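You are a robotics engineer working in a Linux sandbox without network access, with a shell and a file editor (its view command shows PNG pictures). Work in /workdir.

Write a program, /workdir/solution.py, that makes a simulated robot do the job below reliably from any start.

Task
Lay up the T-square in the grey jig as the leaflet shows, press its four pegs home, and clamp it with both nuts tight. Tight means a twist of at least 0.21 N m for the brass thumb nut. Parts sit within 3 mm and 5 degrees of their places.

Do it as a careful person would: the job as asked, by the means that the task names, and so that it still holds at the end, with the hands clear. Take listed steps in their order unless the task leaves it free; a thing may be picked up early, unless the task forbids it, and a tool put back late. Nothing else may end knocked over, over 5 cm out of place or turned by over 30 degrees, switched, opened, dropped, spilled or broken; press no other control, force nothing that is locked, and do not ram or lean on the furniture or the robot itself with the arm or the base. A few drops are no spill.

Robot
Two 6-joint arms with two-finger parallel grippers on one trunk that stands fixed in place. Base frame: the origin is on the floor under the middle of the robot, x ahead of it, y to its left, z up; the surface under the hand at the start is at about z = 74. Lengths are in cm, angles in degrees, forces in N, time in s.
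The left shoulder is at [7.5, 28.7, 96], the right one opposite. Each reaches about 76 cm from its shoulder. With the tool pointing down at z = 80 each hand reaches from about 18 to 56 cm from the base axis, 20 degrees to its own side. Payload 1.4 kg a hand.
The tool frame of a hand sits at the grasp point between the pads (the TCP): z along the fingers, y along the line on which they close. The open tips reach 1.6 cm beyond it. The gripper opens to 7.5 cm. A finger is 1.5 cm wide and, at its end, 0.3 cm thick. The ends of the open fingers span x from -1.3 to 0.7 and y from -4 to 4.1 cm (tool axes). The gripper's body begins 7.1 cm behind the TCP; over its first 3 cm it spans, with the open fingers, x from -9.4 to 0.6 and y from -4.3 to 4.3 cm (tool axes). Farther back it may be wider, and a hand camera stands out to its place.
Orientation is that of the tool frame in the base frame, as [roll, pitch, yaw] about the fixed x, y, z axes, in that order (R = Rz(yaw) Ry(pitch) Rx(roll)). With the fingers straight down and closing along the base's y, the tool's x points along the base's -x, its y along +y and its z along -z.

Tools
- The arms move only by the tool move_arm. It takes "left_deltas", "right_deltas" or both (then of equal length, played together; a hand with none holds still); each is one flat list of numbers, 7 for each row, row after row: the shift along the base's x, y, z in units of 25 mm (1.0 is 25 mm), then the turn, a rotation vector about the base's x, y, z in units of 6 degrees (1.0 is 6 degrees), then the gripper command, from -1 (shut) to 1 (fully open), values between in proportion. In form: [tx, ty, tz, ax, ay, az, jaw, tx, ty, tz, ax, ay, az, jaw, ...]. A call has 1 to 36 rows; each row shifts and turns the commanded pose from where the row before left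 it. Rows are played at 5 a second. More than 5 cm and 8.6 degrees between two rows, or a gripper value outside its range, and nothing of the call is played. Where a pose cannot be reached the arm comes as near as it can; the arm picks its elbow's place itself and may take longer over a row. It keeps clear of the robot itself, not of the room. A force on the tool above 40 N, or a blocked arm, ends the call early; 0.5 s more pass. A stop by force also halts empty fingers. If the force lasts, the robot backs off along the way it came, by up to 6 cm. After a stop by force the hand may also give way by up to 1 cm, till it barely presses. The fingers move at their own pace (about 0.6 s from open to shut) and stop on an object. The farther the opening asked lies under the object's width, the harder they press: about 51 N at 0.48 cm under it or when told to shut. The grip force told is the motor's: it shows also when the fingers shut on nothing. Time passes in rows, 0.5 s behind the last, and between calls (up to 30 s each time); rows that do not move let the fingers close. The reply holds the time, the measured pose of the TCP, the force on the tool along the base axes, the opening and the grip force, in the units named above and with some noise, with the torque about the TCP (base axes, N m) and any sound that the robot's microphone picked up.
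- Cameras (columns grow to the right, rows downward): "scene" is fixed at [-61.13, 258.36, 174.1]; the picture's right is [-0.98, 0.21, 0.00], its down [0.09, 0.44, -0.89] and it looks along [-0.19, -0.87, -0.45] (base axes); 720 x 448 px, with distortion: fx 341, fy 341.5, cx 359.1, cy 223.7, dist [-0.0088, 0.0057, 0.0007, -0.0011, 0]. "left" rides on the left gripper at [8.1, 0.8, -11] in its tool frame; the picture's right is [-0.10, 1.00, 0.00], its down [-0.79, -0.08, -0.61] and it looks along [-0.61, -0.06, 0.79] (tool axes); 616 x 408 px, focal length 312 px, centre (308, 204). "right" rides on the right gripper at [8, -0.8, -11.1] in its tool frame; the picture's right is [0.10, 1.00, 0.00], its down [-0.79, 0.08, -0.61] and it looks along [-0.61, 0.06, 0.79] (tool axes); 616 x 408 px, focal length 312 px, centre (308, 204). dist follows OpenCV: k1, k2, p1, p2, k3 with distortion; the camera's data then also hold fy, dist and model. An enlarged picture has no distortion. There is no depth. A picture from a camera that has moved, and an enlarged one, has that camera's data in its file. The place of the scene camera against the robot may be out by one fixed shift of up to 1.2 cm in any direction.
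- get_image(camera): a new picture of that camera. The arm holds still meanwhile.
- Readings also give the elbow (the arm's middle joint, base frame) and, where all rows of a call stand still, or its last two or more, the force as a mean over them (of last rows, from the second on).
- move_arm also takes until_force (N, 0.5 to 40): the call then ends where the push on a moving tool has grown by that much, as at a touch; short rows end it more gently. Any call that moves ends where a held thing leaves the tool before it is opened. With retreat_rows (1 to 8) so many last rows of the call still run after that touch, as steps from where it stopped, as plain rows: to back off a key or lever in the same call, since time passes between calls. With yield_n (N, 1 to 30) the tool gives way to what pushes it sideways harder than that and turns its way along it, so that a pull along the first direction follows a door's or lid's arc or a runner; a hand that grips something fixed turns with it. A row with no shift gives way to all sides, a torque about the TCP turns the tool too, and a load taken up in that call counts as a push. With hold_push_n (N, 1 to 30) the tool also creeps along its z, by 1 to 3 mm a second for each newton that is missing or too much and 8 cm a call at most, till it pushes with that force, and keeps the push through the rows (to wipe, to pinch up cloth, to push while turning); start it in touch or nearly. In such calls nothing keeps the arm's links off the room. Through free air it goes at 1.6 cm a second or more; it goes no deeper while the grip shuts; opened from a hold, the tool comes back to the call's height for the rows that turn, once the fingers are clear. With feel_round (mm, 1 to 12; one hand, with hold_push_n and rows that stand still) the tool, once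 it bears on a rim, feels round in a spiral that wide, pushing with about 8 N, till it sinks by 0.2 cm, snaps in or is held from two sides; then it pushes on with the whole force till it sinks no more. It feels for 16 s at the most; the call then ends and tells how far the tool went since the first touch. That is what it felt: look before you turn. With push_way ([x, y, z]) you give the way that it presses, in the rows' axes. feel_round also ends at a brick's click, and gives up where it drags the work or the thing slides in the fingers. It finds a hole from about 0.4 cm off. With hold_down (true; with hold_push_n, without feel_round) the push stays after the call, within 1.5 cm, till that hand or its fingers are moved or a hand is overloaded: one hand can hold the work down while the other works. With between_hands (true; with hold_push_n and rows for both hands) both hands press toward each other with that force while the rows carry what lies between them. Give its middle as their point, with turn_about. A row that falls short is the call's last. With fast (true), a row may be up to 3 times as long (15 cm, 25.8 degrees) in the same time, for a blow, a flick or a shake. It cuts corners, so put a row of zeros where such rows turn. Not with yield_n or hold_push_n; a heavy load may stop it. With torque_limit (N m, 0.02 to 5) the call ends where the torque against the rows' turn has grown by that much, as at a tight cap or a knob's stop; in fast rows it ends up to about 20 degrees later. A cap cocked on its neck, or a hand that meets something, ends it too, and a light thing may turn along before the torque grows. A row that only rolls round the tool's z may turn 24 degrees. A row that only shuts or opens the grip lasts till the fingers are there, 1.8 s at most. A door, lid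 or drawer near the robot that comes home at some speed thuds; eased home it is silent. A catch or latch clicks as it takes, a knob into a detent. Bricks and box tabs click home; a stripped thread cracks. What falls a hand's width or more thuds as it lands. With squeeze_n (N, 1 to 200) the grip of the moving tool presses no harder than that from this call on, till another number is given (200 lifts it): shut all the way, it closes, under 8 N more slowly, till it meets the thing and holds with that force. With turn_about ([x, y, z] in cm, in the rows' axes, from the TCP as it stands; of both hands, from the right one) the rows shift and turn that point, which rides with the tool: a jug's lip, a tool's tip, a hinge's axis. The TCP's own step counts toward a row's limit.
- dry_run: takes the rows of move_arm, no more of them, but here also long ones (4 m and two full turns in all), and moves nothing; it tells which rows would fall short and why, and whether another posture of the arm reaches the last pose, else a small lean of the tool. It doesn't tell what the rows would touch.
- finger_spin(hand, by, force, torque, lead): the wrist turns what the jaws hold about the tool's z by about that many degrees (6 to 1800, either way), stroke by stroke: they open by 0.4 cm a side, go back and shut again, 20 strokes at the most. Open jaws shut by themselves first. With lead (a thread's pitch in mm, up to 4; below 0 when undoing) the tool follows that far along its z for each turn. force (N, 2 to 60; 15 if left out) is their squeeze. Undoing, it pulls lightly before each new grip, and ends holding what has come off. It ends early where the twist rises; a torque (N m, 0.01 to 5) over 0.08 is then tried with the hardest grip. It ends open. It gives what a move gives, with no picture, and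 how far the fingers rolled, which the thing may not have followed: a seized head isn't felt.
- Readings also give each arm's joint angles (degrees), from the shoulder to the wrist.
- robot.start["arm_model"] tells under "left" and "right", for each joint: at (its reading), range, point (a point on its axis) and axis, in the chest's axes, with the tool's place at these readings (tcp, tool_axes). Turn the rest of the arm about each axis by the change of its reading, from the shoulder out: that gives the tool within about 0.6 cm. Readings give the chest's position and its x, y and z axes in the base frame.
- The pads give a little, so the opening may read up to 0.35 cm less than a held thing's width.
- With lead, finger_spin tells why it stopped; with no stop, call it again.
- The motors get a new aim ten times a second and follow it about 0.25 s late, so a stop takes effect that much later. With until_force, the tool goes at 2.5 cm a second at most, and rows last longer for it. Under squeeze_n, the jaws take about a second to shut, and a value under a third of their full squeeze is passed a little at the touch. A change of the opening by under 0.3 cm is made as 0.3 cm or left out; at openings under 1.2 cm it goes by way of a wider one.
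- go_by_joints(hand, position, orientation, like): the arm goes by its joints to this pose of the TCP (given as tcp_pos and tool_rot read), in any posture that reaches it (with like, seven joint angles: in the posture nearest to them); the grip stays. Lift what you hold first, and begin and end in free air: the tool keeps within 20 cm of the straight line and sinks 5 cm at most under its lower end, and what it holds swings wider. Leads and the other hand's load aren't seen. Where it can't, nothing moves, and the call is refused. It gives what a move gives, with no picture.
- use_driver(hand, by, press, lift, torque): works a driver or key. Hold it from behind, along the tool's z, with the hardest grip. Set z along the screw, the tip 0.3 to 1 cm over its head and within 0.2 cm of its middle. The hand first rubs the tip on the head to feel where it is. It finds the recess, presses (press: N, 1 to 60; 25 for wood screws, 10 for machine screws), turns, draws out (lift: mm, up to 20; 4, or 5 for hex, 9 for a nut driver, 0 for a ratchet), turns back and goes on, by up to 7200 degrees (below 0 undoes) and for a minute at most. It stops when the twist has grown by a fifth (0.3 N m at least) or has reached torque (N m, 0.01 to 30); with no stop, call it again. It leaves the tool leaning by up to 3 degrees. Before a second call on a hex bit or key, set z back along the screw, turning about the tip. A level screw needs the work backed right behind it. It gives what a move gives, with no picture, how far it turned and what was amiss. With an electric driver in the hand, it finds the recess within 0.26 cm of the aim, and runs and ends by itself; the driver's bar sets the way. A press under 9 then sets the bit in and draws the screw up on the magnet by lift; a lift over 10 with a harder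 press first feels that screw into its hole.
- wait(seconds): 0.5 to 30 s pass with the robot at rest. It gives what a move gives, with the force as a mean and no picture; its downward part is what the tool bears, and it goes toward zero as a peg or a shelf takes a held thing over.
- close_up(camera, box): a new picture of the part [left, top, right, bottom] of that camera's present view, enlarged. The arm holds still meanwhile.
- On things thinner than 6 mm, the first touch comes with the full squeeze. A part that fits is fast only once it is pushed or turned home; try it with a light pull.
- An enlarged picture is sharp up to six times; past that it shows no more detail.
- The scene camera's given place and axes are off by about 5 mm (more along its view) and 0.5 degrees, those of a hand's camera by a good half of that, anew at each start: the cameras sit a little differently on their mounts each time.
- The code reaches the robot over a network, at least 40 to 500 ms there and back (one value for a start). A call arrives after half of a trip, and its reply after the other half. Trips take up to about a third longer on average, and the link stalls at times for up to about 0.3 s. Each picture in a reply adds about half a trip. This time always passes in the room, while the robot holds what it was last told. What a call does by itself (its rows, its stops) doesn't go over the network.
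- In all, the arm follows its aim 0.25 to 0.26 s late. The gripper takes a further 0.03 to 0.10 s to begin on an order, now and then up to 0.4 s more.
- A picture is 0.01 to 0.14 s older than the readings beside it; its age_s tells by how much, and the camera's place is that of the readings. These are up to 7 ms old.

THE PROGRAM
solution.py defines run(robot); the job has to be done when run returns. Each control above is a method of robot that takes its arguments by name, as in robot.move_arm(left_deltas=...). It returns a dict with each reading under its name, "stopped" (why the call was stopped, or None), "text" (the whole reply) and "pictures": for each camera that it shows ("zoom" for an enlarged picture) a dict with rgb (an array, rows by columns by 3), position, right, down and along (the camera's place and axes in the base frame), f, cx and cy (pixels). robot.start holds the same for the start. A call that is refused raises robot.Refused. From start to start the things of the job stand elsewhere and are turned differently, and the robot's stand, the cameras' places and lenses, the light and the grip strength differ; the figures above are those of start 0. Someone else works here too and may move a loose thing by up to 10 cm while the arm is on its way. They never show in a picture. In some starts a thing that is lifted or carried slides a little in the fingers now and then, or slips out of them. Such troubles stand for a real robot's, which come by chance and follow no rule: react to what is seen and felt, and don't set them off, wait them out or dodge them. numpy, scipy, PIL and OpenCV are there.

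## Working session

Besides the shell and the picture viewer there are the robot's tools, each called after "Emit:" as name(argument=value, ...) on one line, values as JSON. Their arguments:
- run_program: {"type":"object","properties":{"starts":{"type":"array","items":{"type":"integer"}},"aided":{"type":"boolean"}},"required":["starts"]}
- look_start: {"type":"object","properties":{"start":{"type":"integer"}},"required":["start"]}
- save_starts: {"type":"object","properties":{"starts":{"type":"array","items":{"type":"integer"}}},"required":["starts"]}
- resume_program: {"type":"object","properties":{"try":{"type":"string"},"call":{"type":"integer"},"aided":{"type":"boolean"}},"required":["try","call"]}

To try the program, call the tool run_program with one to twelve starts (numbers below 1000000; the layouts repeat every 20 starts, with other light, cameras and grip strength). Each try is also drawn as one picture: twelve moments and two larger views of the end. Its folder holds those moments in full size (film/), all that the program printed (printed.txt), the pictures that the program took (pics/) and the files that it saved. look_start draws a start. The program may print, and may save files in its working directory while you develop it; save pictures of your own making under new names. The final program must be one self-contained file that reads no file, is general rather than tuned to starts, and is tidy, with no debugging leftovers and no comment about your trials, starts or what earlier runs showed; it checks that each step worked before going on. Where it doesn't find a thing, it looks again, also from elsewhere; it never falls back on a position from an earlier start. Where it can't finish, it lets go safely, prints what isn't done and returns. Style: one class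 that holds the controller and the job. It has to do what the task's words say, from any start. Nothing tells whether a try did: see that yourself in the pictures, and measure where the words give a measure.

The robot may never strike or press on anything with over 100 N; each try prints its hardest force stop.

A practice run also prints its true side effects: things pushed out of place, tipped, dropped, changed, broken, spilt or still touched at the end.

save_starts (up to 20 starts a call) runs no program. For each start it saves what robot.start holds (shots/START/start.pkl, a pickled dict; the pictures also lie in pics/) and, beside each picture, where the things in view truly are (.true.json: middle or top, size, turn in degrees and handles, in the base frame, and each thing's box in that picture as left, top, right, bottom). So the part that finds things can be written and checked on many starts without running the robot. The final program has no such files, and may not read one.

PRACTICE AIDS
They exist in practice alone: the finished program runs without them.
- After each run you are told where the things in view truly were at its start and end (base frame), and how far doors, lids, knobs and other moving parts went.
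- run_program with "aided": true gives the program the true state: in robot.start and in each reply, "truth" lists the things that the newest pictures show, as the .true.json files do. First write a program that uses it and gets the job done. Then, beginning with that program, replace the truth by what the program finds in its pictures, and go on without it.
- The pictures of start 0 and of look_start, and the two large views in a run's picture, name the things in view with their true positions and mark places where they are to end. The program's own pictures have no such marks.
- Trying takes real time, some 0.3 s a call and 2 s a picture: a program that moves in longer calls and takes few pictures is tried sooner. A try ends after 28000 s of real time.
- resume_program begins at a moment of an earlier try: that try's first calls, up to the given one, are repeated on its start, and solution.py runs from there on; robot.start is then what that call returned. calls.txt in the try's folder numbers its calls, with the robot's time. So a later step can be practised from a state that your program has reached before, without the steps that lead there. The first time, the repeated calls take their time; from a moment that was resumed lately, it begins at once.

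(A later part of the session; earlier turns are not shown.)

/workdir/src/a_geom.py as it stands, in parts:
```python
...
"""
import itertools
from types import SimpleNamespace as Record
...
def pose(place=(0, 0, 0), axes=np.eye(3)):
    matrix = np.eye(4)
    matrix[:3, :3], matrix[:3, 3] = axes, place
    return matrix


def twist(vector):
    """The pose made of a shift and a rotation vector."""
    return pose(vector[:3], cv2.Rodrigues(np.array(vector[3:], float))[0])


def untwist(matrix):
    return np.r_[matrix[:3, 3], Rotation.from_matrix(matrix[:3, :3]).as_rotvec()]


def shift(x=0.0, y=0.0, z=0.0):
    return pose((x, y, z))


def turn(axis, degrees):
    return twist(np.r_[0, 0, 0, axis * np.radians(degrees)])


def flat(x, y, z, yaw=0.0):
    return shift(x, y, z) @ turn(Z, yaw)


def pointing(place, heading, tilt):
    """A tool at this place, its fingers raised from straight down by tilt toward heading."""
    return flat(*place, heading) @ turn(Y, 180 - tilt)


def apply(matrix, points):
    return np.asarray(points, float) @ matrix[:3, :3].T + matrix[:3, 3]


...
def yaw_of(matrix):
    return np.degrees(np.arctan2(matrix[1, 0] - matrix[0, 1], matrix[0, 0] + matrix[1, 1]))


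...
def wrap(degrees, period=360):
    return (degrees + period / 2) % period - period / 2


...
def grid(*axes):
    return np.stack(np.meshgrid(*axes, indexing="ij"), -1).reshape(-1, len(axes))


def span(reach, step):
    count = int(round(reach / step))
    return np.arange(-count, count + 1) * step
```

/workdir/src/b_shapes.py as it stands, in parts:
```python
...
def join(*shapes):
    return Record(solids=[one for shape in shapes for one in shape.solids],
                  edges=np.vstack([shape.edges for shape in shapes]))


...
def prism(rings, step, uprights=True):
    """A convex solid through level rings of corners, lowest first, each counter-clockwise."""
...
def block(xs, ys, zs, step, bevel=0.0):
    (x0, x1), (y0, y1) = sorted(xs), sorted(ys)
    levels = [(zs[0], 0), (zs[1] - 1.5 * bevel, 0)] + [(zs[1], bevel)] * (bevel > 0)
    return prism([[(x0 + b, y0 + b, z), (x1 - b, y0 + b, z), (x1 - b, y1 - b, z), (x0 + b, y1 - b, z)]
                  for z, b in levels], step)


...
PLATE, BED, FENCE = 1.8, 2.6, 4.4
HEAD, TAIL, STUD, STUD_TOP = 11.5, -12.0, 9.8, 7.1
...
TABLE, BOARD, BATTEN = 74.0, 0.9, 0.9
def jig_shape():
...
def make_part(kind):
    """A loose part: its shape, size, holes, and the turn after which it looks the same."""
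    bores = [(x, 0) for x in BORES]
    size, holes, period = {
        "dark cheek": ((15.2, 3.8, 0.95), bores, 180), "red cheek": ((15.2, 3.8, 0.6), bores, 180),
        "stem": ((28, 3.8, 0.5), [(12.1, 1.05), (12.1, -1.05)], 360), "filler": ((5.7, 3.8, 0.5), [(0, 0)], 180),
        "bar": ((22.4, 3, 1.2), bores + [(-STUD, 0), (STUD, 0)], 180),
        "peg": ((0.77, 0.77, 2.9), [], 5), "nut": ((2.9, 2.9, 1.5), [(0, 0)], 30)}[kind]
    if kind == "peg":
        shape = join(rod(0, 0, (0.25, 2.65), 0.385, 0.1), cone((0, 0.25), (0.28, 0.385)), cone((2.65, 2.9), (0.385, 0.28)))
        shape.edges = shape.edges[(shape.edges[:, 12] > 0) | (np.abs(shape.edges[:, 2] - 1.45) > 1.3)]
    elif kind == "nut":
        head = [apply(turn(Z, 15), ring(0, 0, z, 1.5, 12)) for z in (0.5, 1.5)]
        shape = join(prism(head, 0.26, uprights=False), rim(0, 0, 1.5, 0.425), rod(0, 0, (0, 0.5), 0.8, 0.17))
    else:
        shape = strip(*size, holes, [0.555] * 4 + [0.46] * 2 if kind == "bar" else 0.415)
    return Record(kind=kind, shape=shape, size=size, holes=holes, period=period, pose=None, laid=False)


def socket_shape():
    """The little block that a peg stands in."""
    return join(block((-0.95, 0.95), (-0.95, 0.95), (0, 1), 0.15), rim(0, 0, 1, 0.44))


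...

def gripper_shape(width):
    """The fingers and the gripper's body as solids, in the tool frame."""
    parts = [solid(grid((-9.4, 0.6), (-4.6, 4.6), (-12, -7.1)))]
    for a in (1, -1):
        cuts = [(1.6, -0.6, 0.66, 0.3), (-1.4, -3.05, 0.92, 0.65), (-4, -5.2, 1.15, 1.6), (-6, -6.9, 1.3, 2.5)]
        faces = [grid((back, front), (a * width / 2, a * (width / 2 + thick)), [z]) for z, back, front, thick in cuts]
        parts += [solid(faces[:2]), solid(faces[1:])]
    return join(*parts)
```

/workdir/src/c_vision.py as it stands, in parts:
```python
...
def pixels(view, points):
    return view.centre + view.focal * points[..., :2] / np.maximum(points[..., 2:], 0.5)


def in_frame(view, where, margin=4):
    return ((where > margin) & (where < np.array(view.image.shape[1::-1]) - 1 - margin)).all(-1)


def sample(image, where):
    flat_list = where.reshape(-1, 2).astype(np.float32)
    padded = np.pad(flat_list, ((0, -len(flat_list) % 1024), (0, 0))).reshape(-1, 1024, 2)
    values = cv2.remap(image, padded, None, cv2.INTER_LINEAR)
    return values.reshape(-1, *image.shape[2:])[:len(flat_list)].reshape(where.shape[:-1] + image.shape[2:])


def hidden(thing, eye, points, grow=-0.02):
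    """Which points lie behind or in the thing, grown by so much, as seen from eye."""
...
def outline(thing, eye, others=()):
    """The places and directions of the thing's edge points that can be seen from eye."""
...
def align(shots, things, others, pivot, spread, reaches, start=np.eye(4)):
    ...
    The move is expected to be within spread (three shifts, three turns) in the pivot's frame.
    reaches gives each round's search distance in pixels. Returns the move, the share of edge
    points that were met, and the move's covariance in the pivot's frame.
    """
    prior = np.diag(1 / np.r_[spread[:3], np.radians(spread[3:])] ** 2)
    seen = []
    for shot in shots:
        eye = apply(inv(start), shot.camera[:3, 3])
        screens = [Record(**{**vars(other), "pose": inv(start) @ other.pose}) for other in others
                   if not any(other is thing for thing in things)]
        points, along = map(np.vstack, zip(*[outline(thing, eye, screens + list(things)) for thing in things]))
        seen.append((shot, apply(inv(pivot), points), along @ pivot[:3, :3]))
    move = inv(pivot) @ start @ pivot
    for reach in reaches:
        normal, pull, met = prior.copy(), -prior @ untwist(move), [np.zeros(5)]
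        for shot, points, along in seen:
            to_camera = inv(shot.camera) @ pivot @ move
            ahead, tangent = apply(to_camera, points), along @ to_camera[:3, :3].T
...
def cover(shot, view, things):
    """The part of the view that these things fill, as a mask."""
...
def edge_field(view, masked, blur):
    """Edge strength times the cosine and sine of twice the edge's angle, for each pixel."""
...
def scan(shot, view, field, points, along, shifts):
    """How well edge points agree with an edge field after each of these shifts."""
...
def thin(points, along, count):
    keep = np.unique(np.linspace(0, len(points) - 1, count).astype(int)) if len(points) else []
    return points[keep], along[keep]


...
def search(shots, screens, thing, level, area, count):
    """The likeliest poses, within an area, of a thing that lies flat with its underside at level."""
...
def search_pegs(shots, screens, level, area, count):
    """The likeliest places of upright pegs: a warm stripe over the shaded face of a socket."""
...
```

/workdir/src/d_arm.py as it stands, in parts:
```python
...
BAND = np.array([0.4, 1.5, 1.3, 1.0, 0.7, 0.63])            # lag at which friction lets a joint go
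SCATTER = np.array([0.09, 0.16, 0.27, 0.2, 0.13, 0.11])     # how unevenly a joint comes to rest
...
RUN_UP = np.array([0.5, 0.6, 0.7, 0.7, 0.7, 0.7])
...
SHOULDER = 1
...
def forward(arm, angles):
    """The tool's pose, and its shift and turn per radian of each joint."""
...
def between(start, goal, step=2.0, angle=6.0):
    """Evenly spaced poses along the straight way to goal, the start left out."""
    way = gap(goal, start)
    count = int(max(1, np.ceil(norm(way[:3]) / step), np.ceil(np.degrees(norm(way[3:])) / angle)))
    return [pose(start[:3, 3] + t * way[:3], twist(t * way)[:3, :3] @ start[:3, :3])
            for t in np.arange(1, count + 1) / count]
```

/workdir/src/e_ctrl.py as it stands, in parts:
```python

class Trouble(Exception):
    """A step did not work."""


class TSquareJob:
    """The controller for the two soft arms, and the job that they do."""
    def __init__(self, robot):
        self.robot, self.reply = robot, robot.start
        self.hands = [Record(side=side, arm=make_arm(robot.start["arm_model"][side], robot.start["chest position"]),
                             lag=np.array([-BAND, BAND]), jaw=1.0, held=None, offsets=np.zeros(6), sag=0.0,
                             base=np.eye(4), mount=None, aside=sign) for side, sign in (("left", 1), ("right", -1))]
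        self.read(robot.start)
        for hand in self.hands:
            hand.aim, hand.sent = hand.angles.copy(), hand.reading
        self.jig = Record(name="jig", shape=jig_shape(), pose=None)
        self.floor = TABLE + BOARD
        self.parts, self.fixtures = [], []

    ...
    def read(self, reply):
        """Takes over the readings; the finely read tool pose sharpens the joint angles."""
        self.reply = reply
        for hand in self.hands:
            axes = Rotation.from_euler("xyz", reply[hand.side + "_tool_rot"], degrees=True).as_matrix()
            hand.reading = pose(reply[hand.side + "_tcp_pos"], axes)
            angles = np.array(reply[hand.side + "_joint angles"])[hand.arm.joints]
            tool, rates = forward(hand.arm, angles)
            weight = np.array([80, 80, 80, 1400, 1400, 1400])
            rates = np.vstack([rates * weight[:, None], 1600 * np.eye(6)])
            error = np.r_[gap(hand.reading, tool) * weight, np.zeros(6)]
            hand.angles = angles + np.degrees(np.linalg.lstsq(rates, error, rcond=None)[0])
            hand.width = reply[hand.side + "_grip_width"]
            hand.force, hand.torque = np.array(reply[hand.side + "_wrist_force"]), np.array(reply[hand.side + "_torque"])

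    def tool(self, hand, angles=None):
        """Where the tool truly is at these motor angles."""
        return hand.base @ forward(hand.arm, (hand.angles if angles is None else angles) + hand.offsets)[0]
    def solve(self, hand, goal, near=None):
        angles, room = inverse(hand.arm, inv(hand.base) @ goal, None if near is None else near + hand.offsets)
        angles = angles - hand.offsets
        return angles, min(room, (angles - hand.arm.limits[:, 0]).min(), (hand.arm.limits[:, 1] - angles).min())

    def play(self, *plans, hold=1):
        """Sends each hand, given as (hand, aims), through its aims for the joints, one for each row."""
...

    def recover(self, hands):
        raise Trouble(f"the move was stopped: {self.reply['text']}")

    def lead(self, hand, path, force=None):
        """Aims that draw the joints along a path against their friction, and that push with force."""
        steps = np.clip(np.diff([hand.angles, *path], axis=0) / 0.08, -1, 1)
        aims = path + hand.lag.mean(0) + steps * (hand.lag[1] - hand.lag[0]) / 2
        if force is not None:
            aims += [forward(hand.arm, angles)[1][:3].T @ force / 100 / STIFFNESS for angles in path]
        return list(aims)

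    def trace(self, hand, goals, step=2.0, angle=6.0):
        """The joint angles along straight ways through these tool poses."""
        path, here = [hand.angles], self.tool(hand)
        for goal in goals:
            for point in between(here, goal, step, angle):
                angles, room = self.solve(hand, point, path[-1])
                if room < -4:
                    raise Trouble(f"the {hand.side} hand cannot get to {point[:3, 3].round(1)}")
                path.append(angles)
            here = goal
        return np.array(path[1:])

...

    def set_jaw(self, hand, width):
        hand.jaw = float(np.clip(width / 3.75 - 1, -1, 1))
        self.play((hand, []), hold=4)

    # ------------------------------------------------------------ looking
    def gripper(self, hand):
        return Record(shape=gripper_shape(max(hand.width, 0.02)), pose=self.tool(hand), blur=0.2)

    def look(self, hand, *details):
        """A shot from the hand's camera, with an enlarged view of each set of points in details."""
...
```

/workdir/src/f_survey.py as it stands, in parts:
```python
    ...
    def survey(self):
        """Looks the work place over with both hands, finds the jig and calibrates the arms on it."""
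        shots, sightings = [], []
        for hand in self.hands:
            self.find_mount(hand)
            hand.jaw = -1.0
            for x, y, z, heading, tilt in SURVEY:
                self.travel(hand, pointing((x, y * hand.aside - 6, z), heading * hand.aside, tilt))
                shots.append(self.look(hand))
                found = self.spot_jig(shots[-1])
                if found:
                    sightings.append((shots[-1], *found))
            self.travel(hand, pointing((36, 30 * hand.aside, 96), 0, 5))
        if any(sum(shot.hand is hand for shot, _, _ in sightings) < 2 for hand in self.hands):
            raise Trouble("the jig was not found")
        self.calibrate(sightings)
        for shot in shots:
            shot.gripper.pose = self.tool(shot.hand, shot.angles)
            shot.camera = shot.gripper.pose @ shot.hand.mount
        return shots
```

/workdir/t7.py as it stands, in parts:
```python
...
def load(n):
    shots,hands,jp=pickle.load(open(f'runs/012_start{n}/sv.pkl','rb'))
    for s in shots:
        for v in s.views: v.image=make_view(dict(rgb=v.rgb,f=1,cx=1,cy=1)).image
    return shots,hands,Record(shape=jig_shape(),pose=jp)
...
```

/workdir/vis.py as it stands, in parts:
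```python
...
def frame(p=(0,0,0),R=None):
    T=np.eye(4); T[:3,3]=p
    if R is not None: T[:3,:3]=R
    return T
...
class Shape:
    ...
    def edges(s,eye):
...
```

```bash
cd /workdir && python - <<'E'
import re
p='src/b_shapes.py'; s=open(p).read()
i=s.index('def gripper_shape')
s=s[:i]+'''@functools.lru_cache(64)
def gripper_shape(width, camera=False):
    """The fingers, the gripper's body and, if asked for, the camera, in the tool frame."""
    parts = [block((-9.4, 0.6), (-4.6, 4.6), (-12, -7.1), 3)] + [block((0.6, 9.6), (-2.4, 2.4), (-13, -9.4), 1)] * camera
    cuts = [(-6, -6.9, 1.3, 2.5), (-4, -5.2, 1.15, 1.6), (-1.4, -3.05, 0.92, 0.65), (1.6, -0.6, 0.66, 0.3)]
    for a in (1, -1):
        rings = []
        for z, back, front, thick in cuts:
            low, high = sorted((a * width / 2, a * (width / 2 + thick)))
            rings.append([(back, low, z), (front, low, z), (front, high, z), (back, high, z)])
        parts += [prism(rings[:3], 1), prism(rings[2:], 0.4)]
    return join(*parts)


def apart(first, second):
    """Roughly how far two things are from touching; below zero if they overlap."""
    def reach(one, other):
        points = np.vstack([one.shape.edges[:, :3]] + [corners for corners, _ in one.shape.solids])
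        points = apply(inv(other.pose) @ one.pose, points)
        return min((points @ planes[:, :3].T + planes[:, 3]).max(1).min() for _, planes in other.shape.solids)

    boxes = [apply(one.pose, np.vstack([corners for corners, _ in one.shape.solids])) for one in (first, second)]
    rough = max((boxes[0].min(0) - boxes[1].max(0)).max(), (boxes[1].min(0) - boxes[0].max(0)).max())
    return rough if rough > 2 else min(reach(first, second), reach(second, first))


def placed(thing, where):
    return Record(**{**vars(thing), "pose": where})
'''
s=s.replace('"peg": ((0.77, 0.77, 2.9), [], 5)','"peg": ((0.77, 0.77, 2.9), [], 15)')
open(p,'w').write(s)
p='src/a_geom.py'; s=open(p).read()
s=s.replace('import itertools','import functools\nimport itertools')
s=s.replace('''def apply(matrix''','''def tipped(place, heading, tilt):
    """As pointing, but with the lowest corner of the finger tips at this place."""
    return pointing(place, heading, tilt) @ shift(-0.66, 0, -1.6)


def levelled(matrix):
    return flat(*matrix[:3, 3], yaw_of(matrix))


def apply(matrix''')
open(p,'w').write(s)
p='src/c_vision.py'; s=open(p).read()
s=s.replace('''screens = [Record(**{**vars(other), "pose": inv(start) @ other.pose}) for other in others
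                   if not any(other is thing for thing in things)]''','''screens = [placed(other, inv(start) @ other.pose) for other in others if not any(other is thing for thing in things)]''')
open(p,'w').write(s)
p='src/e_ctrl.py'; s=open(p).read()
s=s.replace('''class Trouble(Exception):
    """A step did not work."""


''','''
''').replace('Trouble','RuntimeError')
s=s.replace('gripper_shape(max(hand.width, 0.02))','gripper_shape(round(hand.width, 2))')
s=s.replace('''    def recover(self, hands):
        raise RuntimeError(f"the move was stopped: {self.reply['text']}")
''','''    def recover(self, hands):
        """After a call that ended early, gives the hands a known aim where they stand."""
        reason = self.reply["stopped"] or "a row fell short"
        for hand in hands:
            hand.aim = np.clip(hand.angles + hand.lag.mean(0), *(hand.arm.limits.T + [[0.5], [-0.5]]))
            hand.sent = forward(hand.arm, hand.aim)[0]
            self.read(self.robot.go_by_joints(
                hand=hand.side, position=hand.sent[:3, 3].tolist(), like=list(self.reply[hand.side + "_joint angles"]),
                orientation=Rotation.from_matrix(hand.sent[:3, :3]).as_euler("xyz", degrees=True).tolist()))
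        raise RuntimeError(f"a move ended early: {reason}")
''')
open(p,'w').write(s)
p='src/f_survey.py'; s=open(p).read().replace('Trouble','RuntimeError'); open(p,'w').write(s)
E
grep -n "reach" src/e_ctrl.py; cat runs/011_start5/printed.txt | head -60; python - <<'E'
import pickle
s=pickle.load(open('/workdir/shots/0/start.pkl','rb'))
print(s.keys()); print(s['arm_model']['left']['range'])
E
```

```text
60:            if self.reply["stopped"] or any("reach" in key for key in self.reply):
176:        for looks, reaches in ((whole, (4, 3, 3, 2, 2, 1.5)), (shot, (2, 1.5, 1.5, 1, 1))):
177:            move, met, _ = align([looks], [fingers], [], shot.camera, (0.25, 0.25, 0.25, 0.35, 0.35, 0.35), reaches, move)
left 0 [ 0.03  0.03 -0.01  0.24 -0.18 -0.07] 14.1
left 1 [-0.02 -0.   -0.07 -0.43 -0.12 -0.06] 3.9
left 2 [-0.02 -0.05 -0.02 -0.42 -0.69 -0.15] 17.5
left 3 [-0.09  0.12 -0.72  0.91  0.59  0.09] 9.6
left 4 [-0.01  0.03  0.04  0.55 -0.3   0.04] 16.0
left 5 [-0.05 -0.01 -0.31  0.44 -0.01 -0.04] 3.8
left 6 [ 0.15 -0.12  0.05  0.63  0.43  0.05] 19.6
left 7 [ 0.03 -0.04 -0.05  0.78  0.54 -0.04] 9.8
[[-0.4  -1.5  -1.36 -0.4  -0.7  -0.63]
 [ 0.65  1.81  1.3   1.    0.82  0.74]]
0 [-2.8  1.7 -0.5] [ 0.   -0.02 -0.01] [ 0.1  -0.05 -0.45  0.57  0.08 -0.05] [ 0.03  0.21  0.41 -0.27 -0.02  0.11] [47.31 -0.65 78.81]
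3 [ 0.7 -0.9  3.2] [0.01 0.07 0.01] [ 0.15 -0.05 -0.03  0.49  0.08 -0.05] [-0.03  1.27  0.55 -0.05 -0.01  0.12] [47.13 -0.58 78.63]
6 [ 2.2 -1.5  6.8] [0.06 0.02 0.01] [ 0.16 -0.04  0.06  0.47  0.06 -0.09] [-0.03  2.32  1.02  0.11  0.02  0.16] [47.1  -0.56 78.58]
10 [ 1.  -0.5  9.7] [0.03 0.06 0.02] [ 0.14  0.01  0.09  0.46  0.06 -0.1 ] [-0.01  3.69  1.72  0.3   0.03  0.18] [47.08 -0.53 78.53]
15 [ 1.7 -2.3 16.6] [0.   0.06 0.05] [ 0.07  0.06  0.27  0.36  0.01 -0.07] [0.06 5.4  2.46 0.64 0.1  0.17] [47.06 -0.46 78.4 ]
20 [-0.9  0.3 19.5] [-0.03  0.03 -0.02] [ 0.23 -0.12  0.79 -0.01  0.01 -0.09] [-0.11  7.35  2.86  1.25  0.11  0.21] [46.93 -0.54 78.33]
25 [-0.2  0.2 24.9] [-0.02  0.05 -0.05] [ 0.1  -0.02  1.   -0.09 -0.07 -0.09] [0.03 9.02 3.57 1.56 0.22 0.22] [46.91 -0.41 78.15]
15 [-1.3 -0.3 15. ] [-0.02  0.04  0.  ] [ 0.07 -0.14  0.7   0.   -0.12 -0.08] [0.05 5.6  2.03 1.   0.23 0.18] [47.03 -0.49 78.38]
5 [ 1.5 -0.4  8.3] [ 0.   -0.01 -0.02] [ 0.11 -0.3   0.59 -0.01 -0.05 -0.08] [0.01 2.22 0.3  0.55 0.13 0.15] [47.11 -0.57 78.57]
0 [ 2.  -2.3  3. ] [ 0.06  0.05 -0.01] [ 0.11 -0.42  0.58 -0.01 -0.06 -0.09] [ 0.02  0.57 -0.62  0.31  0.12  0.14] [47.14 -0.59 78.68]
right 0 [ 0.03  0.   -0.05 -0.22  0.04 -0.01] 13.9
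right 1 [-0.03  0.02 -0.16 -0.34  0.2   0.02] 13.6
right 2 [-0.03  0.02 -0.01  0.26  0.17  0.27] 3.9
right 3 [ 0.02  0.05  0.08 -0.1   0.15 -0.1 ] 3.9
right 4 [-0.02 -0.   -0.01  0.58 -0.82 -0.12] 7.8
right 5 [-0.15 -0.07 -0.64 -0.96  1.01 -0.01] 5.8
right 6 [ 0.01 -0.    0.02  0.49 -1.03 -0.03] 9.7
right 7 [-0.12 -0.04 -0.56 -0.36  0.8   0.22] 7.7
[[-0.4  -1.5  -1.3  -1.2  -0.7  -0.63]
 [ 0.5   0.97  1.3   0.71  0.83  0.43]]
0 [-1.3 -0.7  1.2] [ 0.   -0.01 -0.02] [ 0.15 -0.11 -0.07  0.11  0.14  0.01] [-0.1  -0.15  0.07 -0.35 -0.08 -0.12] [48.   -8.71 78.62]
3 [0.3 0.9 1.6] [-0.04  0.02  0.  ] [ 0.1  -0.04 -0.09  0.05  0.11 -0.01] [-0.05  0.74  0.62 -0.01 -0.05 -0.1 ] [48.03 -8.73 78.57]
6 [-0.7  0.   4.3] [ 0.02  0.   -0.03] [ 0.1   0.04 -0.01  0.03  0.13  0.  ] [-0.05  1.63  1.08  0.3  -0.07 -0.11] [47.97 -8.77 78.48]
10 [0.8 0.3 7.7] [0.   0.08 0.02] [ 0.09  0.15 -0.03  0.02  0.06 -0.04] [-0.04  2.82  1.81  0.69 -0.   -0.06] [47.95 -8.76 78.4 ]
15 [ 0.6  1.1 12.9] [-0.05  0.06 -0.01] [ 0.13  0.29 -0.02 -0.01  0.05 -0.02] [-0.08  4.29  2.69  1.2  -0.   -0.09] [47.9  -8.75 78.28]
20 [ 0.3  0.2 18.1] [0.01 0.07 0.04] [ 0.19  0.43  0.01 -0.06  0.05 -0.03] [-0.14  5.75  3.56  1.72 -0.01 -0.08] [47.84 -8.73 78.16]
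25 [-0.4 -0.1 23.7] [-0.01  0.04  0.04] [ 0.21  0.58  0.07 -0.02  0.05 -0.  ] [-0.16  7.23  4.39  2.16 -0.01 -0.1 ] [47.75 -8.75 78.02]
15 [ 1.4  0.2 15.7] [-0.04  0.07 -0.01] [ 0.21  0.25  0.1  -0.17  0.11 -0.03] [-0.16  4.33  2.57  1.36 -0.06 -0.08] [47.89 -8.7  78.27]
5 [1.4 1.1 7.1] [-0.04  0.06 -0.03] [ 0.08 -0.05  0.07 -0.09  0.12 -0.01] [-0.03  1.4   0.82  0.33 -0.06 -0.09] [48.01 -8.76 78.52]
0 [-0.3  0.3  2.1] [ 0.01  0.03 -0.04] [ 0.11 -0.18  0.08 -0.06  0.13 -0.  ] [-0.06 -0.08 -0.08 -0.18 -0.07 -0.1 ] [48.02 -8.74 78.62]
sent [47.53 -9.22 79.71] read [47.81 -8.8  80.92]
t: 379.5
left_tcp_pos: [36.11, 30.19, 98.08]
left_tool_rot: [-179.8, 1.7, -179.9]
left_wrist_force: [0.1, -0.5, -0.5]
left_torque: [0.02, -0.04, 0.01] stopped in row 11 (right hand): the force on the tool changed by as much as was asked; the commanded pose now lies on the row's line, as far along as the tool got {'stopped': "stopped in row 11 (right hand): the force on the tool changed by as much as was asked; the commanded pose now lies on the row's line, as far along as the tool got", 't': 379.5, 'stopped in row 11 (right hand)': "the force on the tool changed by as much as was asked; the commanded pose now lies on the row's line, as far along as the tool got"} [48.03 -8.68 78.59]
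after stop cmd before probe ~ [47.82 -8.73 78.05]
389.5 [46.21 -9.19 86.41]
after gbj 46,-9,88 cmd before probe ~ [45.89 -9.   87.74]
dict_keys(['stopped', 'text', 't', 'left_tcp_pos', 'left_tool_rot', 'left_wrist_force', 'left_torque', 'left_grip_width', 'left_finger_force', 'left_joint angles', 'left_elbow', 'right_tcp_pos', 'right_tool_rot', 'right_wrist_force', 'right_torque', 'right_grip_width', 'right_finger_force', 'right_joint angles', 'right_elbow', 'chest position', 'chest axes', 'pictures', 'arm_model'])
[[-148.0, 173.0], [-88.0, 118.0], [0.0, 0.0], [2.0, 175.0], [-88.0, 88.0], [2.0, 178.0], [-118.0, 118.0]]
```

```bash
cd /workdir && python - <<'E'
p='src/e_ctrl.py'; s=open(p).read()
s=s.replace('''                             lag=np.array([-BAND, BAND]), jaw=1.0, held=None, offsets=np.zeros(6), sag=0.0,
                             base=np.eye(4), mount=None, aside=sign) for side, sign in (("left", 1), ("right", -1))]''',
'''                             lag=np.array([-BAND, BAND]), jaw=1.0, held=None, grip=None, offsets=np.zeros(6),
                             base=np.eye(4), mount=None, aside=sign) for side, sign in (("left", 1), ("right", -1))]''')
s=s.replace('''np.array(reply[hand.side + "_torque"])
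''','''np.array(reply[hand.side + "_torque"])
            if hand.held:
                hand.held.pose = self.tool(hand) @ hand.grip
''')
s=s.replace('''self.jig = Record(name="jig", shape''','''self.jig = Record(kind="jig", shape''')
i=s.index('    def trace('); j=s.index('    def set_jaw')
s=s[:i]+'''    def trace(self, hand, goals, step=2.0, start=None):
        """The joint angles along straight ways through these tool poses."""
        path = [hand.angles if start is None else start]
        for goal in goals:
            for point in between(self.tool(hand, path[-1]), goal, step):
                angles, room = self.solve(hand, point, path[-1])
                if room < -6:
                    raise RuntimeError(f"the {hand.side} hand cannot get to {point[:3, 3].round(1)}")
                path.append(angles)
        return np.array(path[1:])

    def travel(self, hand, *goals, step=2.0, force=None):
        """Moves along straight ways, to within a few millimetres."""
        self.play((hand, self.lead(hand, self.trace(hand, goals, step), force)), hold=2)

    def relax(self, *hands):
        self.play(*[(hand, [hand.angles + hand.lag.mean(0)]) for hand in hands], hold=0)

    def settle(self, hand, want, rates, within):
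        """Brings the joints to the wanted angles as finely as friction allows.

        rates turns the joints' errors into lengths that matter. A joint stops unevenly but then
        stays put, so each try backs off and runs up only those joints that promise the best result.
        """
        rising = forward(hand.arm, want)[1][2]
        run_up = np.r_[1, -np.sign(rising[1:3]), -1, 1, 1]
        for attempt in range(10):
            error = rates @ (want - hand.angles)
            if norm(error) < within * (1 + 0.08 * attempt):
                return
            choices = []
            for used in grid(*[(0, 1)] * 6)[1:]:
                some = rates * used
                step = np.linalg.solve(some.T @ some + 1e-4 * np.eye(6), some.T @ error)
                choices.append((norm(error - some @ step) ** 2 + 0.25 * norm(some * SCATTER) ** 2, used, step))
            _, used, step = min(choices, key=lambda choice: choice[0])
            way = np.where(np.abs(step) > 1.0, np.sign(step), run_up)
            ahead, behind = np.where(way > 0, hand.lag[::-1], hand.lag)
            target, rest = hand.angles + step, hand.angles + step + hand.lag.mean(0)
            back = np.where(used & (np.abs(step) <= 1.0), target - way * RUN_UP + behind, rest - step)
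            forth = np.where(used, target + ahead, rest)
            still = np.where(used, 0, hand.aim - rest) * (np.abs(hand.aim - rest) < 0.3 * BAND)
            self.play((hand, [aim + still for aim in (back, back, forth, forth, forth, rest)]), hold=0)
            hand.lag[(way > 0).astype(int), np.arange(6)] += used * 0.4 * np.clip(target - hand.angles, -0.6, 0.6)

    def leverage(self, hand, angles, points, weights=(1, 1, 1), turns=3.0):
        """How far points that ride on the tool go, and how far it turns, per degree of each joint."""
        rates = forward(hand.arm, angles + hand.offsets)[1] * np.pi / 180
        arms = np.asarray(points) - self.tool(hand, angles)[:3, 3]
        moves = [(rates[:3] + np.cross(rates[3:].T, arm).T) * np.c_[list(weights)] / len(arms) ** 0.5 for arm in arms]
        return np.vstack(moves + [turns * rates[3:]])

'''+s[j:]
s=s.replace('''    def set_jaw(self, hand, width):
        hand.jaw = float(np.clip(width / 3.75 - 1, -1, 1))
        self.play((hand, []), hold=4)
''','''    def set_jaw(self, width, *hands):
        for hand in hands:
            hand.jaw = float(np.clip(width / 3.75 - 1, -1, 1))
        self.play(*[(hand, []) for hand in hands], hold=3)
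''')
open(p,'w').write(s)
p='src/a_geom.py'; s=open(p).read().replace('import itertools\n',''); open(p,'w').write(s)
p='src/b_shapes.py'; s=open(p).read()
s=s.replace('period=period, pose=None, laid=False)','period=period, pose=None, seat=None)')
s+='''

def box_of(part, grow=0.0):
    """The corners of the box round a part."""
    length, width, height = part.size
    return apply(part.pose, grid((-length / 2 - grow, length / 2 + grow), (-width / 2 - grow, width / 2 + grow), (0, height)))
'''
open(p,'w').write(s)
p='src/f_survey.py'; s=open(p).read()
s=s.replace('''            self.travel(hand, pointing((36, 30 * hand.aside, 96), 0, 5))
''','''            self.travel(hand, pointing((36, 30 * hand.aside, 96), 0, 5), step=3)
''').replace("heading * hand.aside, tilt))","heading * hand.aside, tilt), step=3)")
s+='''
    def find_parts(self, shots):
        """Finds the loose parts in the survey's shots, the big ones first."""
        area = (36, 82), (-54, 46)
        for kinds in (["stem"], ["bar"], ["dark cheek", "red cheek"], ["filler"] * 2, ["nut"] * 2, ["peg"] * 4):
            parts = [make_part(kind) for kind in kinds]
            if kinds[0] == "peg":
                found = search_pegs(shots, self.scene(), self.floor, area, len(parts))
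            else:
                found = search(shots, self.scene(), parts[0], self.floor + BATTEN * (kinds[0] != "nut"), area, len(parts))
            if found[-1][0] < (0.9 if kinds[0] == "peg" else 0.62):
                raise RuntimeError(f"a {kinds[0]} was not found")
            if "red cheek" in kinds:
                found.sort(key=lambda one: redness(shots, apply(one[1], grid(span(6, 1), (-1, 1), [0.8]))))
            for part, (_, where) in zip(parts, found):
                part.pose = where
                if part.kind == "peg":
                    self.fixtures.append(Record(kind="socket", shape=socket_shape(), pose=where))
            self.parts += parts
'''
open(p,'w').write(s)
p='src/c_vision.py'; s=open(p).read()
s+='''

def redness(shots, points):
    """How bright and warm these points are in the shots that show them."""
    values = []
    for shot in shots:
        view = shot.views[0]
        where = pixels(view, apply(inv(shot.camera), points))
        seen = in_frame(view, where) & ~hidden(shot.gripper, shot.camera[:3, 3], points)
        values += list(sample(view.image, where)[seen] @ (1, 1, 1))
    return np.median(values)
'''
open(p,'w').write(s)
E
cat > src/g_move.py <<'E'

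    # ------------------------------------------------------------ following things

    def scene(self):
        return [self.jig] + self.parts + self.fixtures

    def put_jig(self, where):
        self.jig.pose = where
        for part in self.parts:
            if part.seat is not None:
                part.pose = where @ part.seat

    def track(self, shot, things, pivot, spread, shifts):
        """The move that takes things, as one body, to where the shot shows them, or None."""
        others, view = self.scene() + [shot.gripper], shot.views[0]
        points, along = map(np.vstack, zip(*[outline(thing, shot.camera[:3, 3], others) for thing in things]))
        seen = in_frame(view, pixels(view, apply(inv(shot.camera), points)))
        if seen.sum() < 12:
            return None
        field = edge_field(view, cover(shot, view, [shot.gripper]), 1.5)
        merit = scan(shot, view, field, *thin(points[seen], along[seen], 250), shifts @ pivot[:3, :3].T)
        merit = merit * (1 - 0.15 * (norm(shifts, axis=1) / (norm(shifts, axis=1).max() + 1e-9)) ** 2)
        move = shift(*pivot[:3, :3] @ shifts[merit.argmax()])
        for looks, reaches in ((Record(camera=shot.camera, views=[view]), (3, 2.5, 2, 2)), (shot, (2, 1.5, 1.5, 1, 1))):
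            move, met, _ = align([looks], things, others, pivot, spread, reaches, move)
        return move if met > 0.3 else None

    def see_jig(self, shot):
        self.put_jig(flat(*self.jig.pose[:2, 3], self.floor, yaw_of(self.jig.pose)))
        move = self.track(shot, [self.jig], self.jig.pose @ shift(0, HEAD / 2, BED), (0.7, 0.7, 0.3, 0.6, 0.6, 2),
                          grid(span(1.2, 0.1), span(1.2, 0.1), [0]))
        if move is None:
            raise RuntimeError("the jig is not where it was")
        self.put_jig(move @ self.jig.pose)

    def see_loose(self, shot, part, reach):
        part.pose = levelled(part.pose)
        move = self.track(shot, [part], part.pose, (0.7, 0.7, 0.25, 0.5, 0.5, 3), grid(span(reach, 0.1), span(reach, 0.1), [0]))
        if move is None:
            raise RuntimeError(f"the {part.kind} is not where it was")
        part.pose = move @ part.pose

    def see_held(self, shot):
        hand, part = shot.hand, shot.hand.held
        pivot = self.tool(hand) @ shift(0.4, 0, 1.2)
        move = self.track(shot, [part], pivot, (0.3, 0.06, 0.2, 0.5, 2, 0.5), grid(span(0.6, 0.06), [0], span(0.3, 0.06)))
        if move is None:
            raise RuntimeError(f"the {part.kind} is not as it was in the fingers")
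        part.pose = move @ part.pose
        hand.grip = inv(self.tool(hand)) @ part.pose

    # ------------------------------------------------------------ moving things

    def clearance(self, tool, width, things, load=()):
        """How far a hand with this opening, and its load, keep from things and from the board."""
        movers = [Record(shape=gripper_shape(round(width, 1), True), pose=tool), *load]
        lowest = min(apply(mover.pose, corners)[:, 2].min() for mover in movers for corners, _ in mover.shape.solids)
        return min([lowest - self.floor] + [apart(mover, thing) for mover in movers for thing in things])

    def route(self, hand, goal):
        """Goes up, across and down to a tool pose, as low as the things on the way allow."""
        here, things = self.tool(hand), [thing for thing in self.scene() if thing is not hand.held]
        width = max(hand.width, 3.75 * (hand.jaw + 1))
        for height in max(here[2, 3], goal[2, 3]) + np.arange(0, 20, 1.2):
            up = self.trace(hand, [shift(z=height - here[2, 3]) @ here], 1.5)
            last = self.solve(hand, shift(z=height - goal[2, 3]) @ goal)[0]
            count = max(norm((goal - here)[:2, 3]) / 2.5, np.abs(last - up[-1]).max() / 6)
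            across = np.linspace(up[-1], last, int(count) + 2)
            tools = (self.tool(hand, angles) for angles in across)
            if all(self.clearance(tool, width, things, [placed(hand.held, tool @ hand.grip)] if hand.held else []) > 1.3
                   for tool in tools):
                break
        aims = self.lead(hand, np.vstack([up, across[1:], self.trace(hand, [goal], 1.5, last)]))
        for corner in (len(up) + len(across) - 2, len(up) - 1):
            aims.insert(corner, aims[corner])
        self.play((hand, aims), hold=2)

    def park(self, hand):
        self.route(hand, pointing((36, 30 * hand.aside, 94), 0, 5))

    def slide_jig(self, move):
        """Slides the jig over the board, holding it by the fences at its head and at its tail."""
        goal = move @ self.jig.pose
        holds = tipped((-7.9, HEAD, 2.5), 0, 5), tipped((0, TAIL - 0.6, 2.5), 90, 14)
        for hand, hold in zip(self.hands, holds):
            hand.jaw = 1.0
            self.route(hand, shift(z=4) @ self.jig.pose @ hold)
            self.see_jig(self.look(hand))
            self.travel(hand, self.jig.pose @ hold, step=1)
        self.set_jaw(0, *self.hands)
        if any(abs(hand.width - 5.4) > 0.5 for hand in self.hands):
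            raise RuntimeError("the jig's fences are not in the fingers")
        ends = [move @ self.tool(hand) for hand in self.hands]
        for pull in (3, 4, 5, 6):
            misses = [(end - self.tool(hand))[:3, 3] * (1, 1, 0) for hand, end in zip(self.hands, ends)]
            if norm(misses, axis=1).max() < 0.5:
                break
            plans = [(hand, self.lead(hand, self.trace(hand, [end], norm(miss) / 12 + 0.01), pull * miss / max(norm(miss), 0.5)))
                     for hand, end, miss in zip(self.hands, ends, misses)]
            self.play(*plans, hold=2)
        self.relax(*self.hands)
        self.set_jaw(7.5, *self.hands)
        self.put_jig(goal)
        for hand in self.hands[::-1]:
            self.travel(hand, shift(z=6) @ self.tool(hand))
        self.see_jig(self.look(self.hands[0]))

    def ease(self, hand, part, where, grip, opening):
        """How comfortable a grip is with the part at this pose: one at best, below zero if unfit."""
        tool = where @ grip
        bearing = np.degrees(np.arctan2(*(tool[:2, 3] - hand.arm.points[0, :2])[::-1]))
        if abs(wrap(yaw_of(tool @ turn(Y, 180)) - bearing)) > 112:
            return -9
        room = self.solve(hand, tool)[1] / 15
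        if room < 0:
            return room
        return min(room, self.clearance(tool, opening, [thing for thing in self.scene() if thing is not part]) / 0.6, 1)

    def choose_grip(self, part, seat):
        """The hand and grip that serve best both where the part lies and at its seat."""
        low, spots = GRIPS[part.kind]
        turns = [turn(Z, yaw) for yaw in np.arange(0, 360, part.period)]
        choices = []
        for hand in self.hands:
            for spot, tilt in grid(spots, np.arange(0, 45, 5)):
                grip = tipped((spot, 0, low), 0, tilt)
                eases = [[self.ease(hand, part, where @ way, grip, part.size[1] + gape) for way in turns]
                         for where, gape in ((levelled(part.pose), 1.8), (self.jig.pose @ seat, 0.8))]
                merit = np.max(eases, 1).min() - 0.002 * tilt - 0.02 * spots.index(spot)
                choices.append((merit, hand, grip, *[turns[np.argmax(ease)] for ease in eases]))
        return max(choices, key=lambda choice: choice[0])

    def pick(self, hand, part, grip):
        """Takes a part up, with the tool at this pose in the part's frame."""
        hand.jaw = (part.size[1] + 1.8) / 3.75 - 1
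        self.route(hand, shift(z=3.5) @ levelled(part.pose) @ grip)
        self.see_loose(self.look(hand), part, 1.2)
        self.travel(hand, shift(z=0.2) @ levelled(part.pose) @ grip, step=0.8)
        tips = apply(self.tool(hand), grid((-3, 3), (-3, 3), [1.6]))
        self.see_loose(self.look(hand, tips), part, 0.4)
        want = self.solve(hand, levelled(part.pose) @ grip, hand.angles)[0]
        self.settle(hand, want, self.leverage(hand, want, [tips.mean(0)], (0.4, 0.4, 1), 2), 0.08)
        askew = untwist(inv(self.tool(hand)) @ part.pose @ grip)
        self.set_jaw(0, hand)
        if not -0.5 < hand.width - part.size[1] < 0.3:
            raise RuntimeError(f"the {part.kind} is not between the fingers")
        hand.held, hand.grip, part.seat = part, twist(askew * (1, 0, 1, 0, 1, 0)) @ inv(grip), None
        self.travel(hand, shift(z=2.5) @ self.tool(hand), step=0.8)
        self.see_held(self.look(hand))

    def line_up(self, hand, entry, marks, within):
        """Hovers where the shoulder alone, going down, takes the held part to a pose in the jig.

        marks are the points of the part that have to meet their guides. Returns the shoulder's way.
        """
        for attempt in range(6):
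            want = self.solve(hand, self.jig.pose @ entry @ inv(hand.grip))[0]
            rates = self.leverage(hand, want, apply(self.jig.pose @ entry, marks))
            arc = rates[:, SHOULDER]
            way = arc @ rates @ (want - hand.angles) / (arc @ arc)
            rates = rates - 0.88 * np.outer(arc, arc @ rates) / (arc @ arc)
            want[SHOULDER] += np.degrees(1.0 / forward(hand.arm, want)[1][2, SHOULDER])
            miss = norm(rates @ (want - hand.angles))
            if attempt > 1 and miss < within * (1 + 0.2 * attempt):
                return way
            if attempt == 0:
                self.route(hand, shift(z=0.3) @ self.tool(hand, want))
            else:
                self.settle(hand, want, rates, within)
            shot = self.look(hand, *[apply(hand.held.pose, mark + grid((-2, 2), (-3, 3), (-1.5, 1))) for mark in marks])
            self.see_held(shot)
            self.see_jig(shot)
        raise RuntimeError(f"the {hand.held.kind} could not be lined up")

    def lower(self, hand, way, depth, push):
        """Enters by the shoulder alone, then goes straight down by depth and pushes."""
        sink = np.degrees(-0.2 / forward(hand.arm, hand.angles)[1][2, SHOULDER])
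        arc = hand.angles + np.outer(np.linspace(0, way + sink, 6)[1:], np.eye(6)[SHOULDER])
        entry = self.tool(hand, arc[-1] - sink * np.eye(6)[SHOULDER])
        aims = self.lead(hand, arc)
        self.play((hand, aims), hold=2)
        self.travel(hand, shift(z=-depth) @ entry, step=0.3, force=-push * Z)

    def release(self, hand):
        part, hand.held = hand.held, None
        self.relax(hand)
        self.set_jaw(hand.width + 0.9, hand)
        part.seat = inv(self.jig.pose) @ part.pose
        self.travel(hand, shift(z=3) @ self.tool(hand), step=1)
E
cat > src/h_job.py <<'E'
E
python - <<'E'
p='/workdir/src/d_arm.py'; s=open(p).read()
s+='''

# ---------------------------------------------------------------- the job

# Survey poses: x, y to the hand's own side, z, heading, tilt.
SURVEY = [(52, 27, 96, 0, 16), (43, 18, 95, 0, 7), (54, 9, 90, -10, 32), (44, 12, 92, -65, 10), (42, 3, 89, 15, 8)]
# For each kind of part: the finger tips' height over its underside, and their places along it, best first.
GRIPS = {"dark cheek": (0.15, [-3.5, 2.5, -4.2, 3.2]), "red cheek": (0.04, [-3.0, 2.2, -3.8, 3.0]),
         "filler": (0.04, [-0.2, -0.9, 0.5]), "bar": (0.25, [-0.5, -3.0]), "peg": (2.1, [-0.15]), "nut": (0.45, [-0.25])}
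'''
open(p,'w').write(s)
E
cat > devhook.py <<'E'

import pickle, time, sys, base64, os
np.set_printoptions(precision=2,suppress=True,linewidth=170)
DEG=np.array([1,1,1,57.3,57.3,57.3])
class Tap:
    def __init__(s,robot,n=0): s.r=robot; s.start=robot.start; s.n=n; s.Refused=robot.Refused
    def __getattr__(s,name):
        def f(**k):
            r=getattr(s.r,name)(**k); s.n+=1
            if r.get('stopped'): print('   [stop]',s.n,r['stopped'])
            snd=[l for l in r['text'].split('\n') if 'sound' in l.lower() or 'heard' in l.lower() or 'micro' in l.lower()]
            if snd: print('   [snd]',s.n,snd)
            return r
        return f
_mv=make_view
def make_view(p):
    v=_mv(p); v.rgb=p['rgb']; return v
_al=align
LAST={}
def align(*a,**k):
    r=_al(*a,**k); LAST['met'],LAST['cov']=r[1],r[2]; return r
def _slim(t): return Record(**{k:v for k,v in vars(t).items()})
_tr=TSquareJob.track
DUMP=True
def _track(s,shot,things,pivot,spread,shifts):
    LAST['met']=0;LAST['cov']=np.zeros((6,6))
    m=_tr(s,shot,things,pivot,spread,shifts)
    n=s.robot.n
    print(f'   see {n} {shot.hand.side[0]} {things[0].kind} met {LAST["met"]:.2f}',None if m is None else untwist(inv(pivot)@m@pivot)*DEG,'sd',np.sqrt(np.diag(LAST['cov']))[:3])
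    if DUMP:
        fn=f'see_{n:04d}.pkl'
        rec=pickle.load(open(fn,'rb')) if os.path.exists(fn) else dict(camera=shot.camera,side=shot.hand.side,width=shot.hand.width,tool=shot.gripper.pose,views=[(cv2.imencode('.png',v.rgb)[1],v.focal,v.centre) for v in shot.views],fits=[])
        sc=s.scene()
        rec['fits'].append(dict(scene=[(t.kind,t.pose) for t in sc],things=[[i for i,t in enumerate(sc) if t is u][0] for u in things],move=m,pivot=pivot,spread=spread,shifts=shifts.astype('float16'),met=LAST['met']))
        pickle.dump(rec,open(fn,'wb'))
    return m
TSquareJob.track=_track
def checkpoint(s,name):
    st={k:v for k,v in vars(s).items() if k not in('robot','reply')}
    pickle.dump((s.robot.n,st),open(f'ck_{name}.pkl','wb')); print('== checkpoint',name,'call',s.robot.n,'t',s.reply['t'])
def begin(robot):
    if STATE is None: return TSquareJob(Tap(robot))
    n,st=pickle.loads(base64.b64decode(STATE)); s=TSquareJob.__new__(TSquareJob); vars(s).update(st); s.robot=Tap(robot,n); s.reply=robot.start
    for t in s.parts:
        new=make_part(t.kind)
        for k,v in vars(new).items():
            if k in('shape','size','holes','period') or not hasattr(t,k): setattr(t,k,v)
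    s.jig.shape=jig_shape()
    return s
def verbose(*names):
    for name in names:
        def mk(name,f):
            def g(s,*a,**k):
                n,t=s.robot.n,s.reply['t']; r=f(s,*a,**k); print(f'  {name} calls {n}-{s.robot.n} {s.reply["t"]-t:.0f}s',*([r] if isinstance(r,(float,bool,np.bool_)) else [])); return r
            return g
        setattr(TSquareJob,name,mk(name,getattr(TSquareJob,name)))
E
cat > mk.sh <<'E'
# usage: sh mk.sh [checkpoint.pkl]
cat src/[a-h]_*.py > solution.py
if [ -n "$1" ]; then python - "$1" >> solution.py <<'P'
import sys,base64,pickle
b=open(sys.argv[1],'rb').read(); print("\nSTATE=%r"%base64.b64encode(b)); print('call',pickle.loads(b)[0],file=sys.stderr)
P
else echo "STATE=None" >> solution.py; fi
cat devhook.py exp.py >> solution.py
python -m py_compile solution.py
E
cat > exp.py <<'E'
verbose('settle','pick','line_up','lower','slide_jig','route')
def run(robot):
    s=begin(robot); L,R=s.hands
    s.find_parts(s.survey()); print([(p.kind,p.pose[:2,3].round(1)) for p in s.parts])
    checkpoint(s,'survey')
    s.slide_jig(shift(*-6.8*s.jig.pose[:3,0])); print(s.jig.pose[:3,3],yaw_of(s.jig.pose)); s.park(R)
    checkpoint(s,'jig')
    part=[p for p in s.parts if p.kind=='dark cheek'][0]; seat=flat(0,HEAD,BED)
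    t=time.process_time(); merit,hand,grip,a,b=s.choose_grip(part,seat); print(merit,hand.side,grip,time.process_time()-t)
    part.pose=part.pose@a; seat=seat@b
    s.pick(hand,part,grip)
    checkpoint(s,'dark_held')
    way=s.line_up(hand,shift(z=FENCE-0.1-BED)@seat,np.array([(-7.2,0,0),(7.2,0,0)]),0.05)
    s.lower(hand,way,FENCE-0.1-BED,3)
    shot=s.look(hand); s.see_held(shot); s.see_jig(shot); print('seat err',untwist(inv(s.jig.pose@seat)@part.pose)*DEG)
    s.release(hand); part.seat=seat; s.look(hand)
    checkpoint(s,'dark')
E
sh mk.sh
```

```text
(no output)
```

Emit:
run_program(starts=[7])

```text
start 7: the program crashed; ended at 48 s after 26 calls; force stops 0; side effects: none; picture: runs/013_start7/film.png
truly, at the start (base frame, cm): dark head cheek middle [54.5, 24.0, 76.3], turned -90.0 degrees; long stem middle [70.9, -6.5, 76.0], turned -90.0 degrees; red head cheek middle [54.5, 32.0, 76.1], turned -90.0 degrees; clamping bar middle [57.5, 16.2, 76.4], turned -90.0 degrees; filler block middle [67.5, -29.0, 76.0], turned -90.0 degrees; filler block middle [67.5, -37.0, 76.0], turned -90.0 degrees; brass thumb nut middle [49.5, -29.0, 75.6], turned -90.0 degrees; brass thumb nut middle [49.5, -37.0, 75.6], turned -90.0 degrees; birch peg middle [58.0, -27.5, 76.3], turned -90.0 degrees; birch peg middle [58.0, -32.0, 76.3], turned -90.0 degrees; birch peg middle [58.0, -36.5, 76.3], turned -90.0 degrees; birch peg middle [58.0, -41.0, 76.3], turned -90.0 degrees; squaring jig middle [54.3, -6.5, 78.4], turned -90.0 degrees; square board middle [58.5, -5.0, 74.9], turned -90.0 degrees
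truly, at the end (base frame, cm): dark head cheek middle [54.5, 24.0, 76.3], turned -90.0 degrees; long stem middle [70.9, -6.5, 76.0], turned -90.0 degrees; red head cheek middle [54.5, 32.0, 76.1], turned -90.0 degrees; clamping bar middle [57.5, 16.2, 76.4], turned -90.0 degrees; filler block middle [67.5, -29.0, 76.0], turned -90.0 degrees; filler block middle [67.5, -37.0, 76.0], turned -90.0 degrees; brass thumb nut middle [49.5, -29.0, 75.6], turned -90.0 degrees; brass thumb nut middle [49.5, -37.0, 75.6], turned -90.0 degrees; birch peg middle [58.0, -27.5, 76.3], turned -90.0 degrees; birch peg middle [58.0, -36.5, 76.3], turned -90.0 degrees; birch peg middle [58.0, -41.0, 76.3], turned -90.0 degrees; squaring jig middle [54.3, -6.5, 78.4], turned -90.0 degrees; square board middle [58.5, -5.0, 74.9], turned -90.0 degrees
[('stem', array([71.4, -9.2])), ('bar', array([58.8, 14.2])), ('dark cheek', array([56.2, 22.2])), ('red cheek', array([56.2, 30. ])), ('filler', array([ 66.6, -39.5])), ('filler', array([ 66.9, -31.5])), ('nut', array([ 48.9, -30.8])), ('nut', array([ 48.6, -38.7])), ('peg', array([ 57.6, -29.8])), ('peg', array([ 57.2, -38.6])), ('peg', array([ 57.4, -34.2])), ('peg', array([ 57.2, -43. ]))]
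== checkpoint survey call 26 t 48.3
Traceback (most recent call last):
  File "solution.py", line 1116, in run
    s.slide_jig(shift(*-6.8*s.jig.pose[:3,0])); print(s.jig.pose[:3,3],yaw_of(s.jig.pose)); s.park(R)
    ~~~~~~~~~~~^^^^^^^^^^^^^^^^^^^^^^^^^^^^^^^
  File "solution.py", line 1108, in g
    n,t=s.robot.n,s.reply['t']; r=f(s,*a,**k); print(f'  {name} calls {n}-{s.robot.n} {s.reply["t"]-t:.0f}s',*([r] if isinstance(r,(float,bool,np.bool_)) else [])); return r
                                  ~^^^^^^^^^^
  File "solution.py", line 951, in slide_jig
    self.route(hand, shift(z=4) @ self.jig.pose @ hold)
    ~~~~~~~~~~^^^^^^^^^^^^^^^^^^^^^^^^^^^^^^^^^^^^^^^^^
  File "solution.py", line 1108, in g
    n,t=s.robot.n,s.reply['t']; r=f(s,*a,**k); print(f'  {name} calls {n}-{s.robot.n} {s.reply["t"]-t:.0f}s',*([r] if isinstance(r,(float,bool,np.bool_)) else [])); return r
                                  ~^^^^^^^^^^
  File "solution.py", line 937, in route
    aims = self.lead(hand, np.vstack([up, across[1:], self.trace(hand, [goal], 1.5, last)]))
                                                      ~~~~~~~~~~^^^^^^^^^^^^^^^^^^^^^^^^^
  File "solution.py", line 705, in trace
    raise RuntimeError(f"the {hand.side} hand cannot get to {point[:3, 3].round(1)}")
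RuntimeError: the left hand cannot get to [38.4  8.9 88.3]
```

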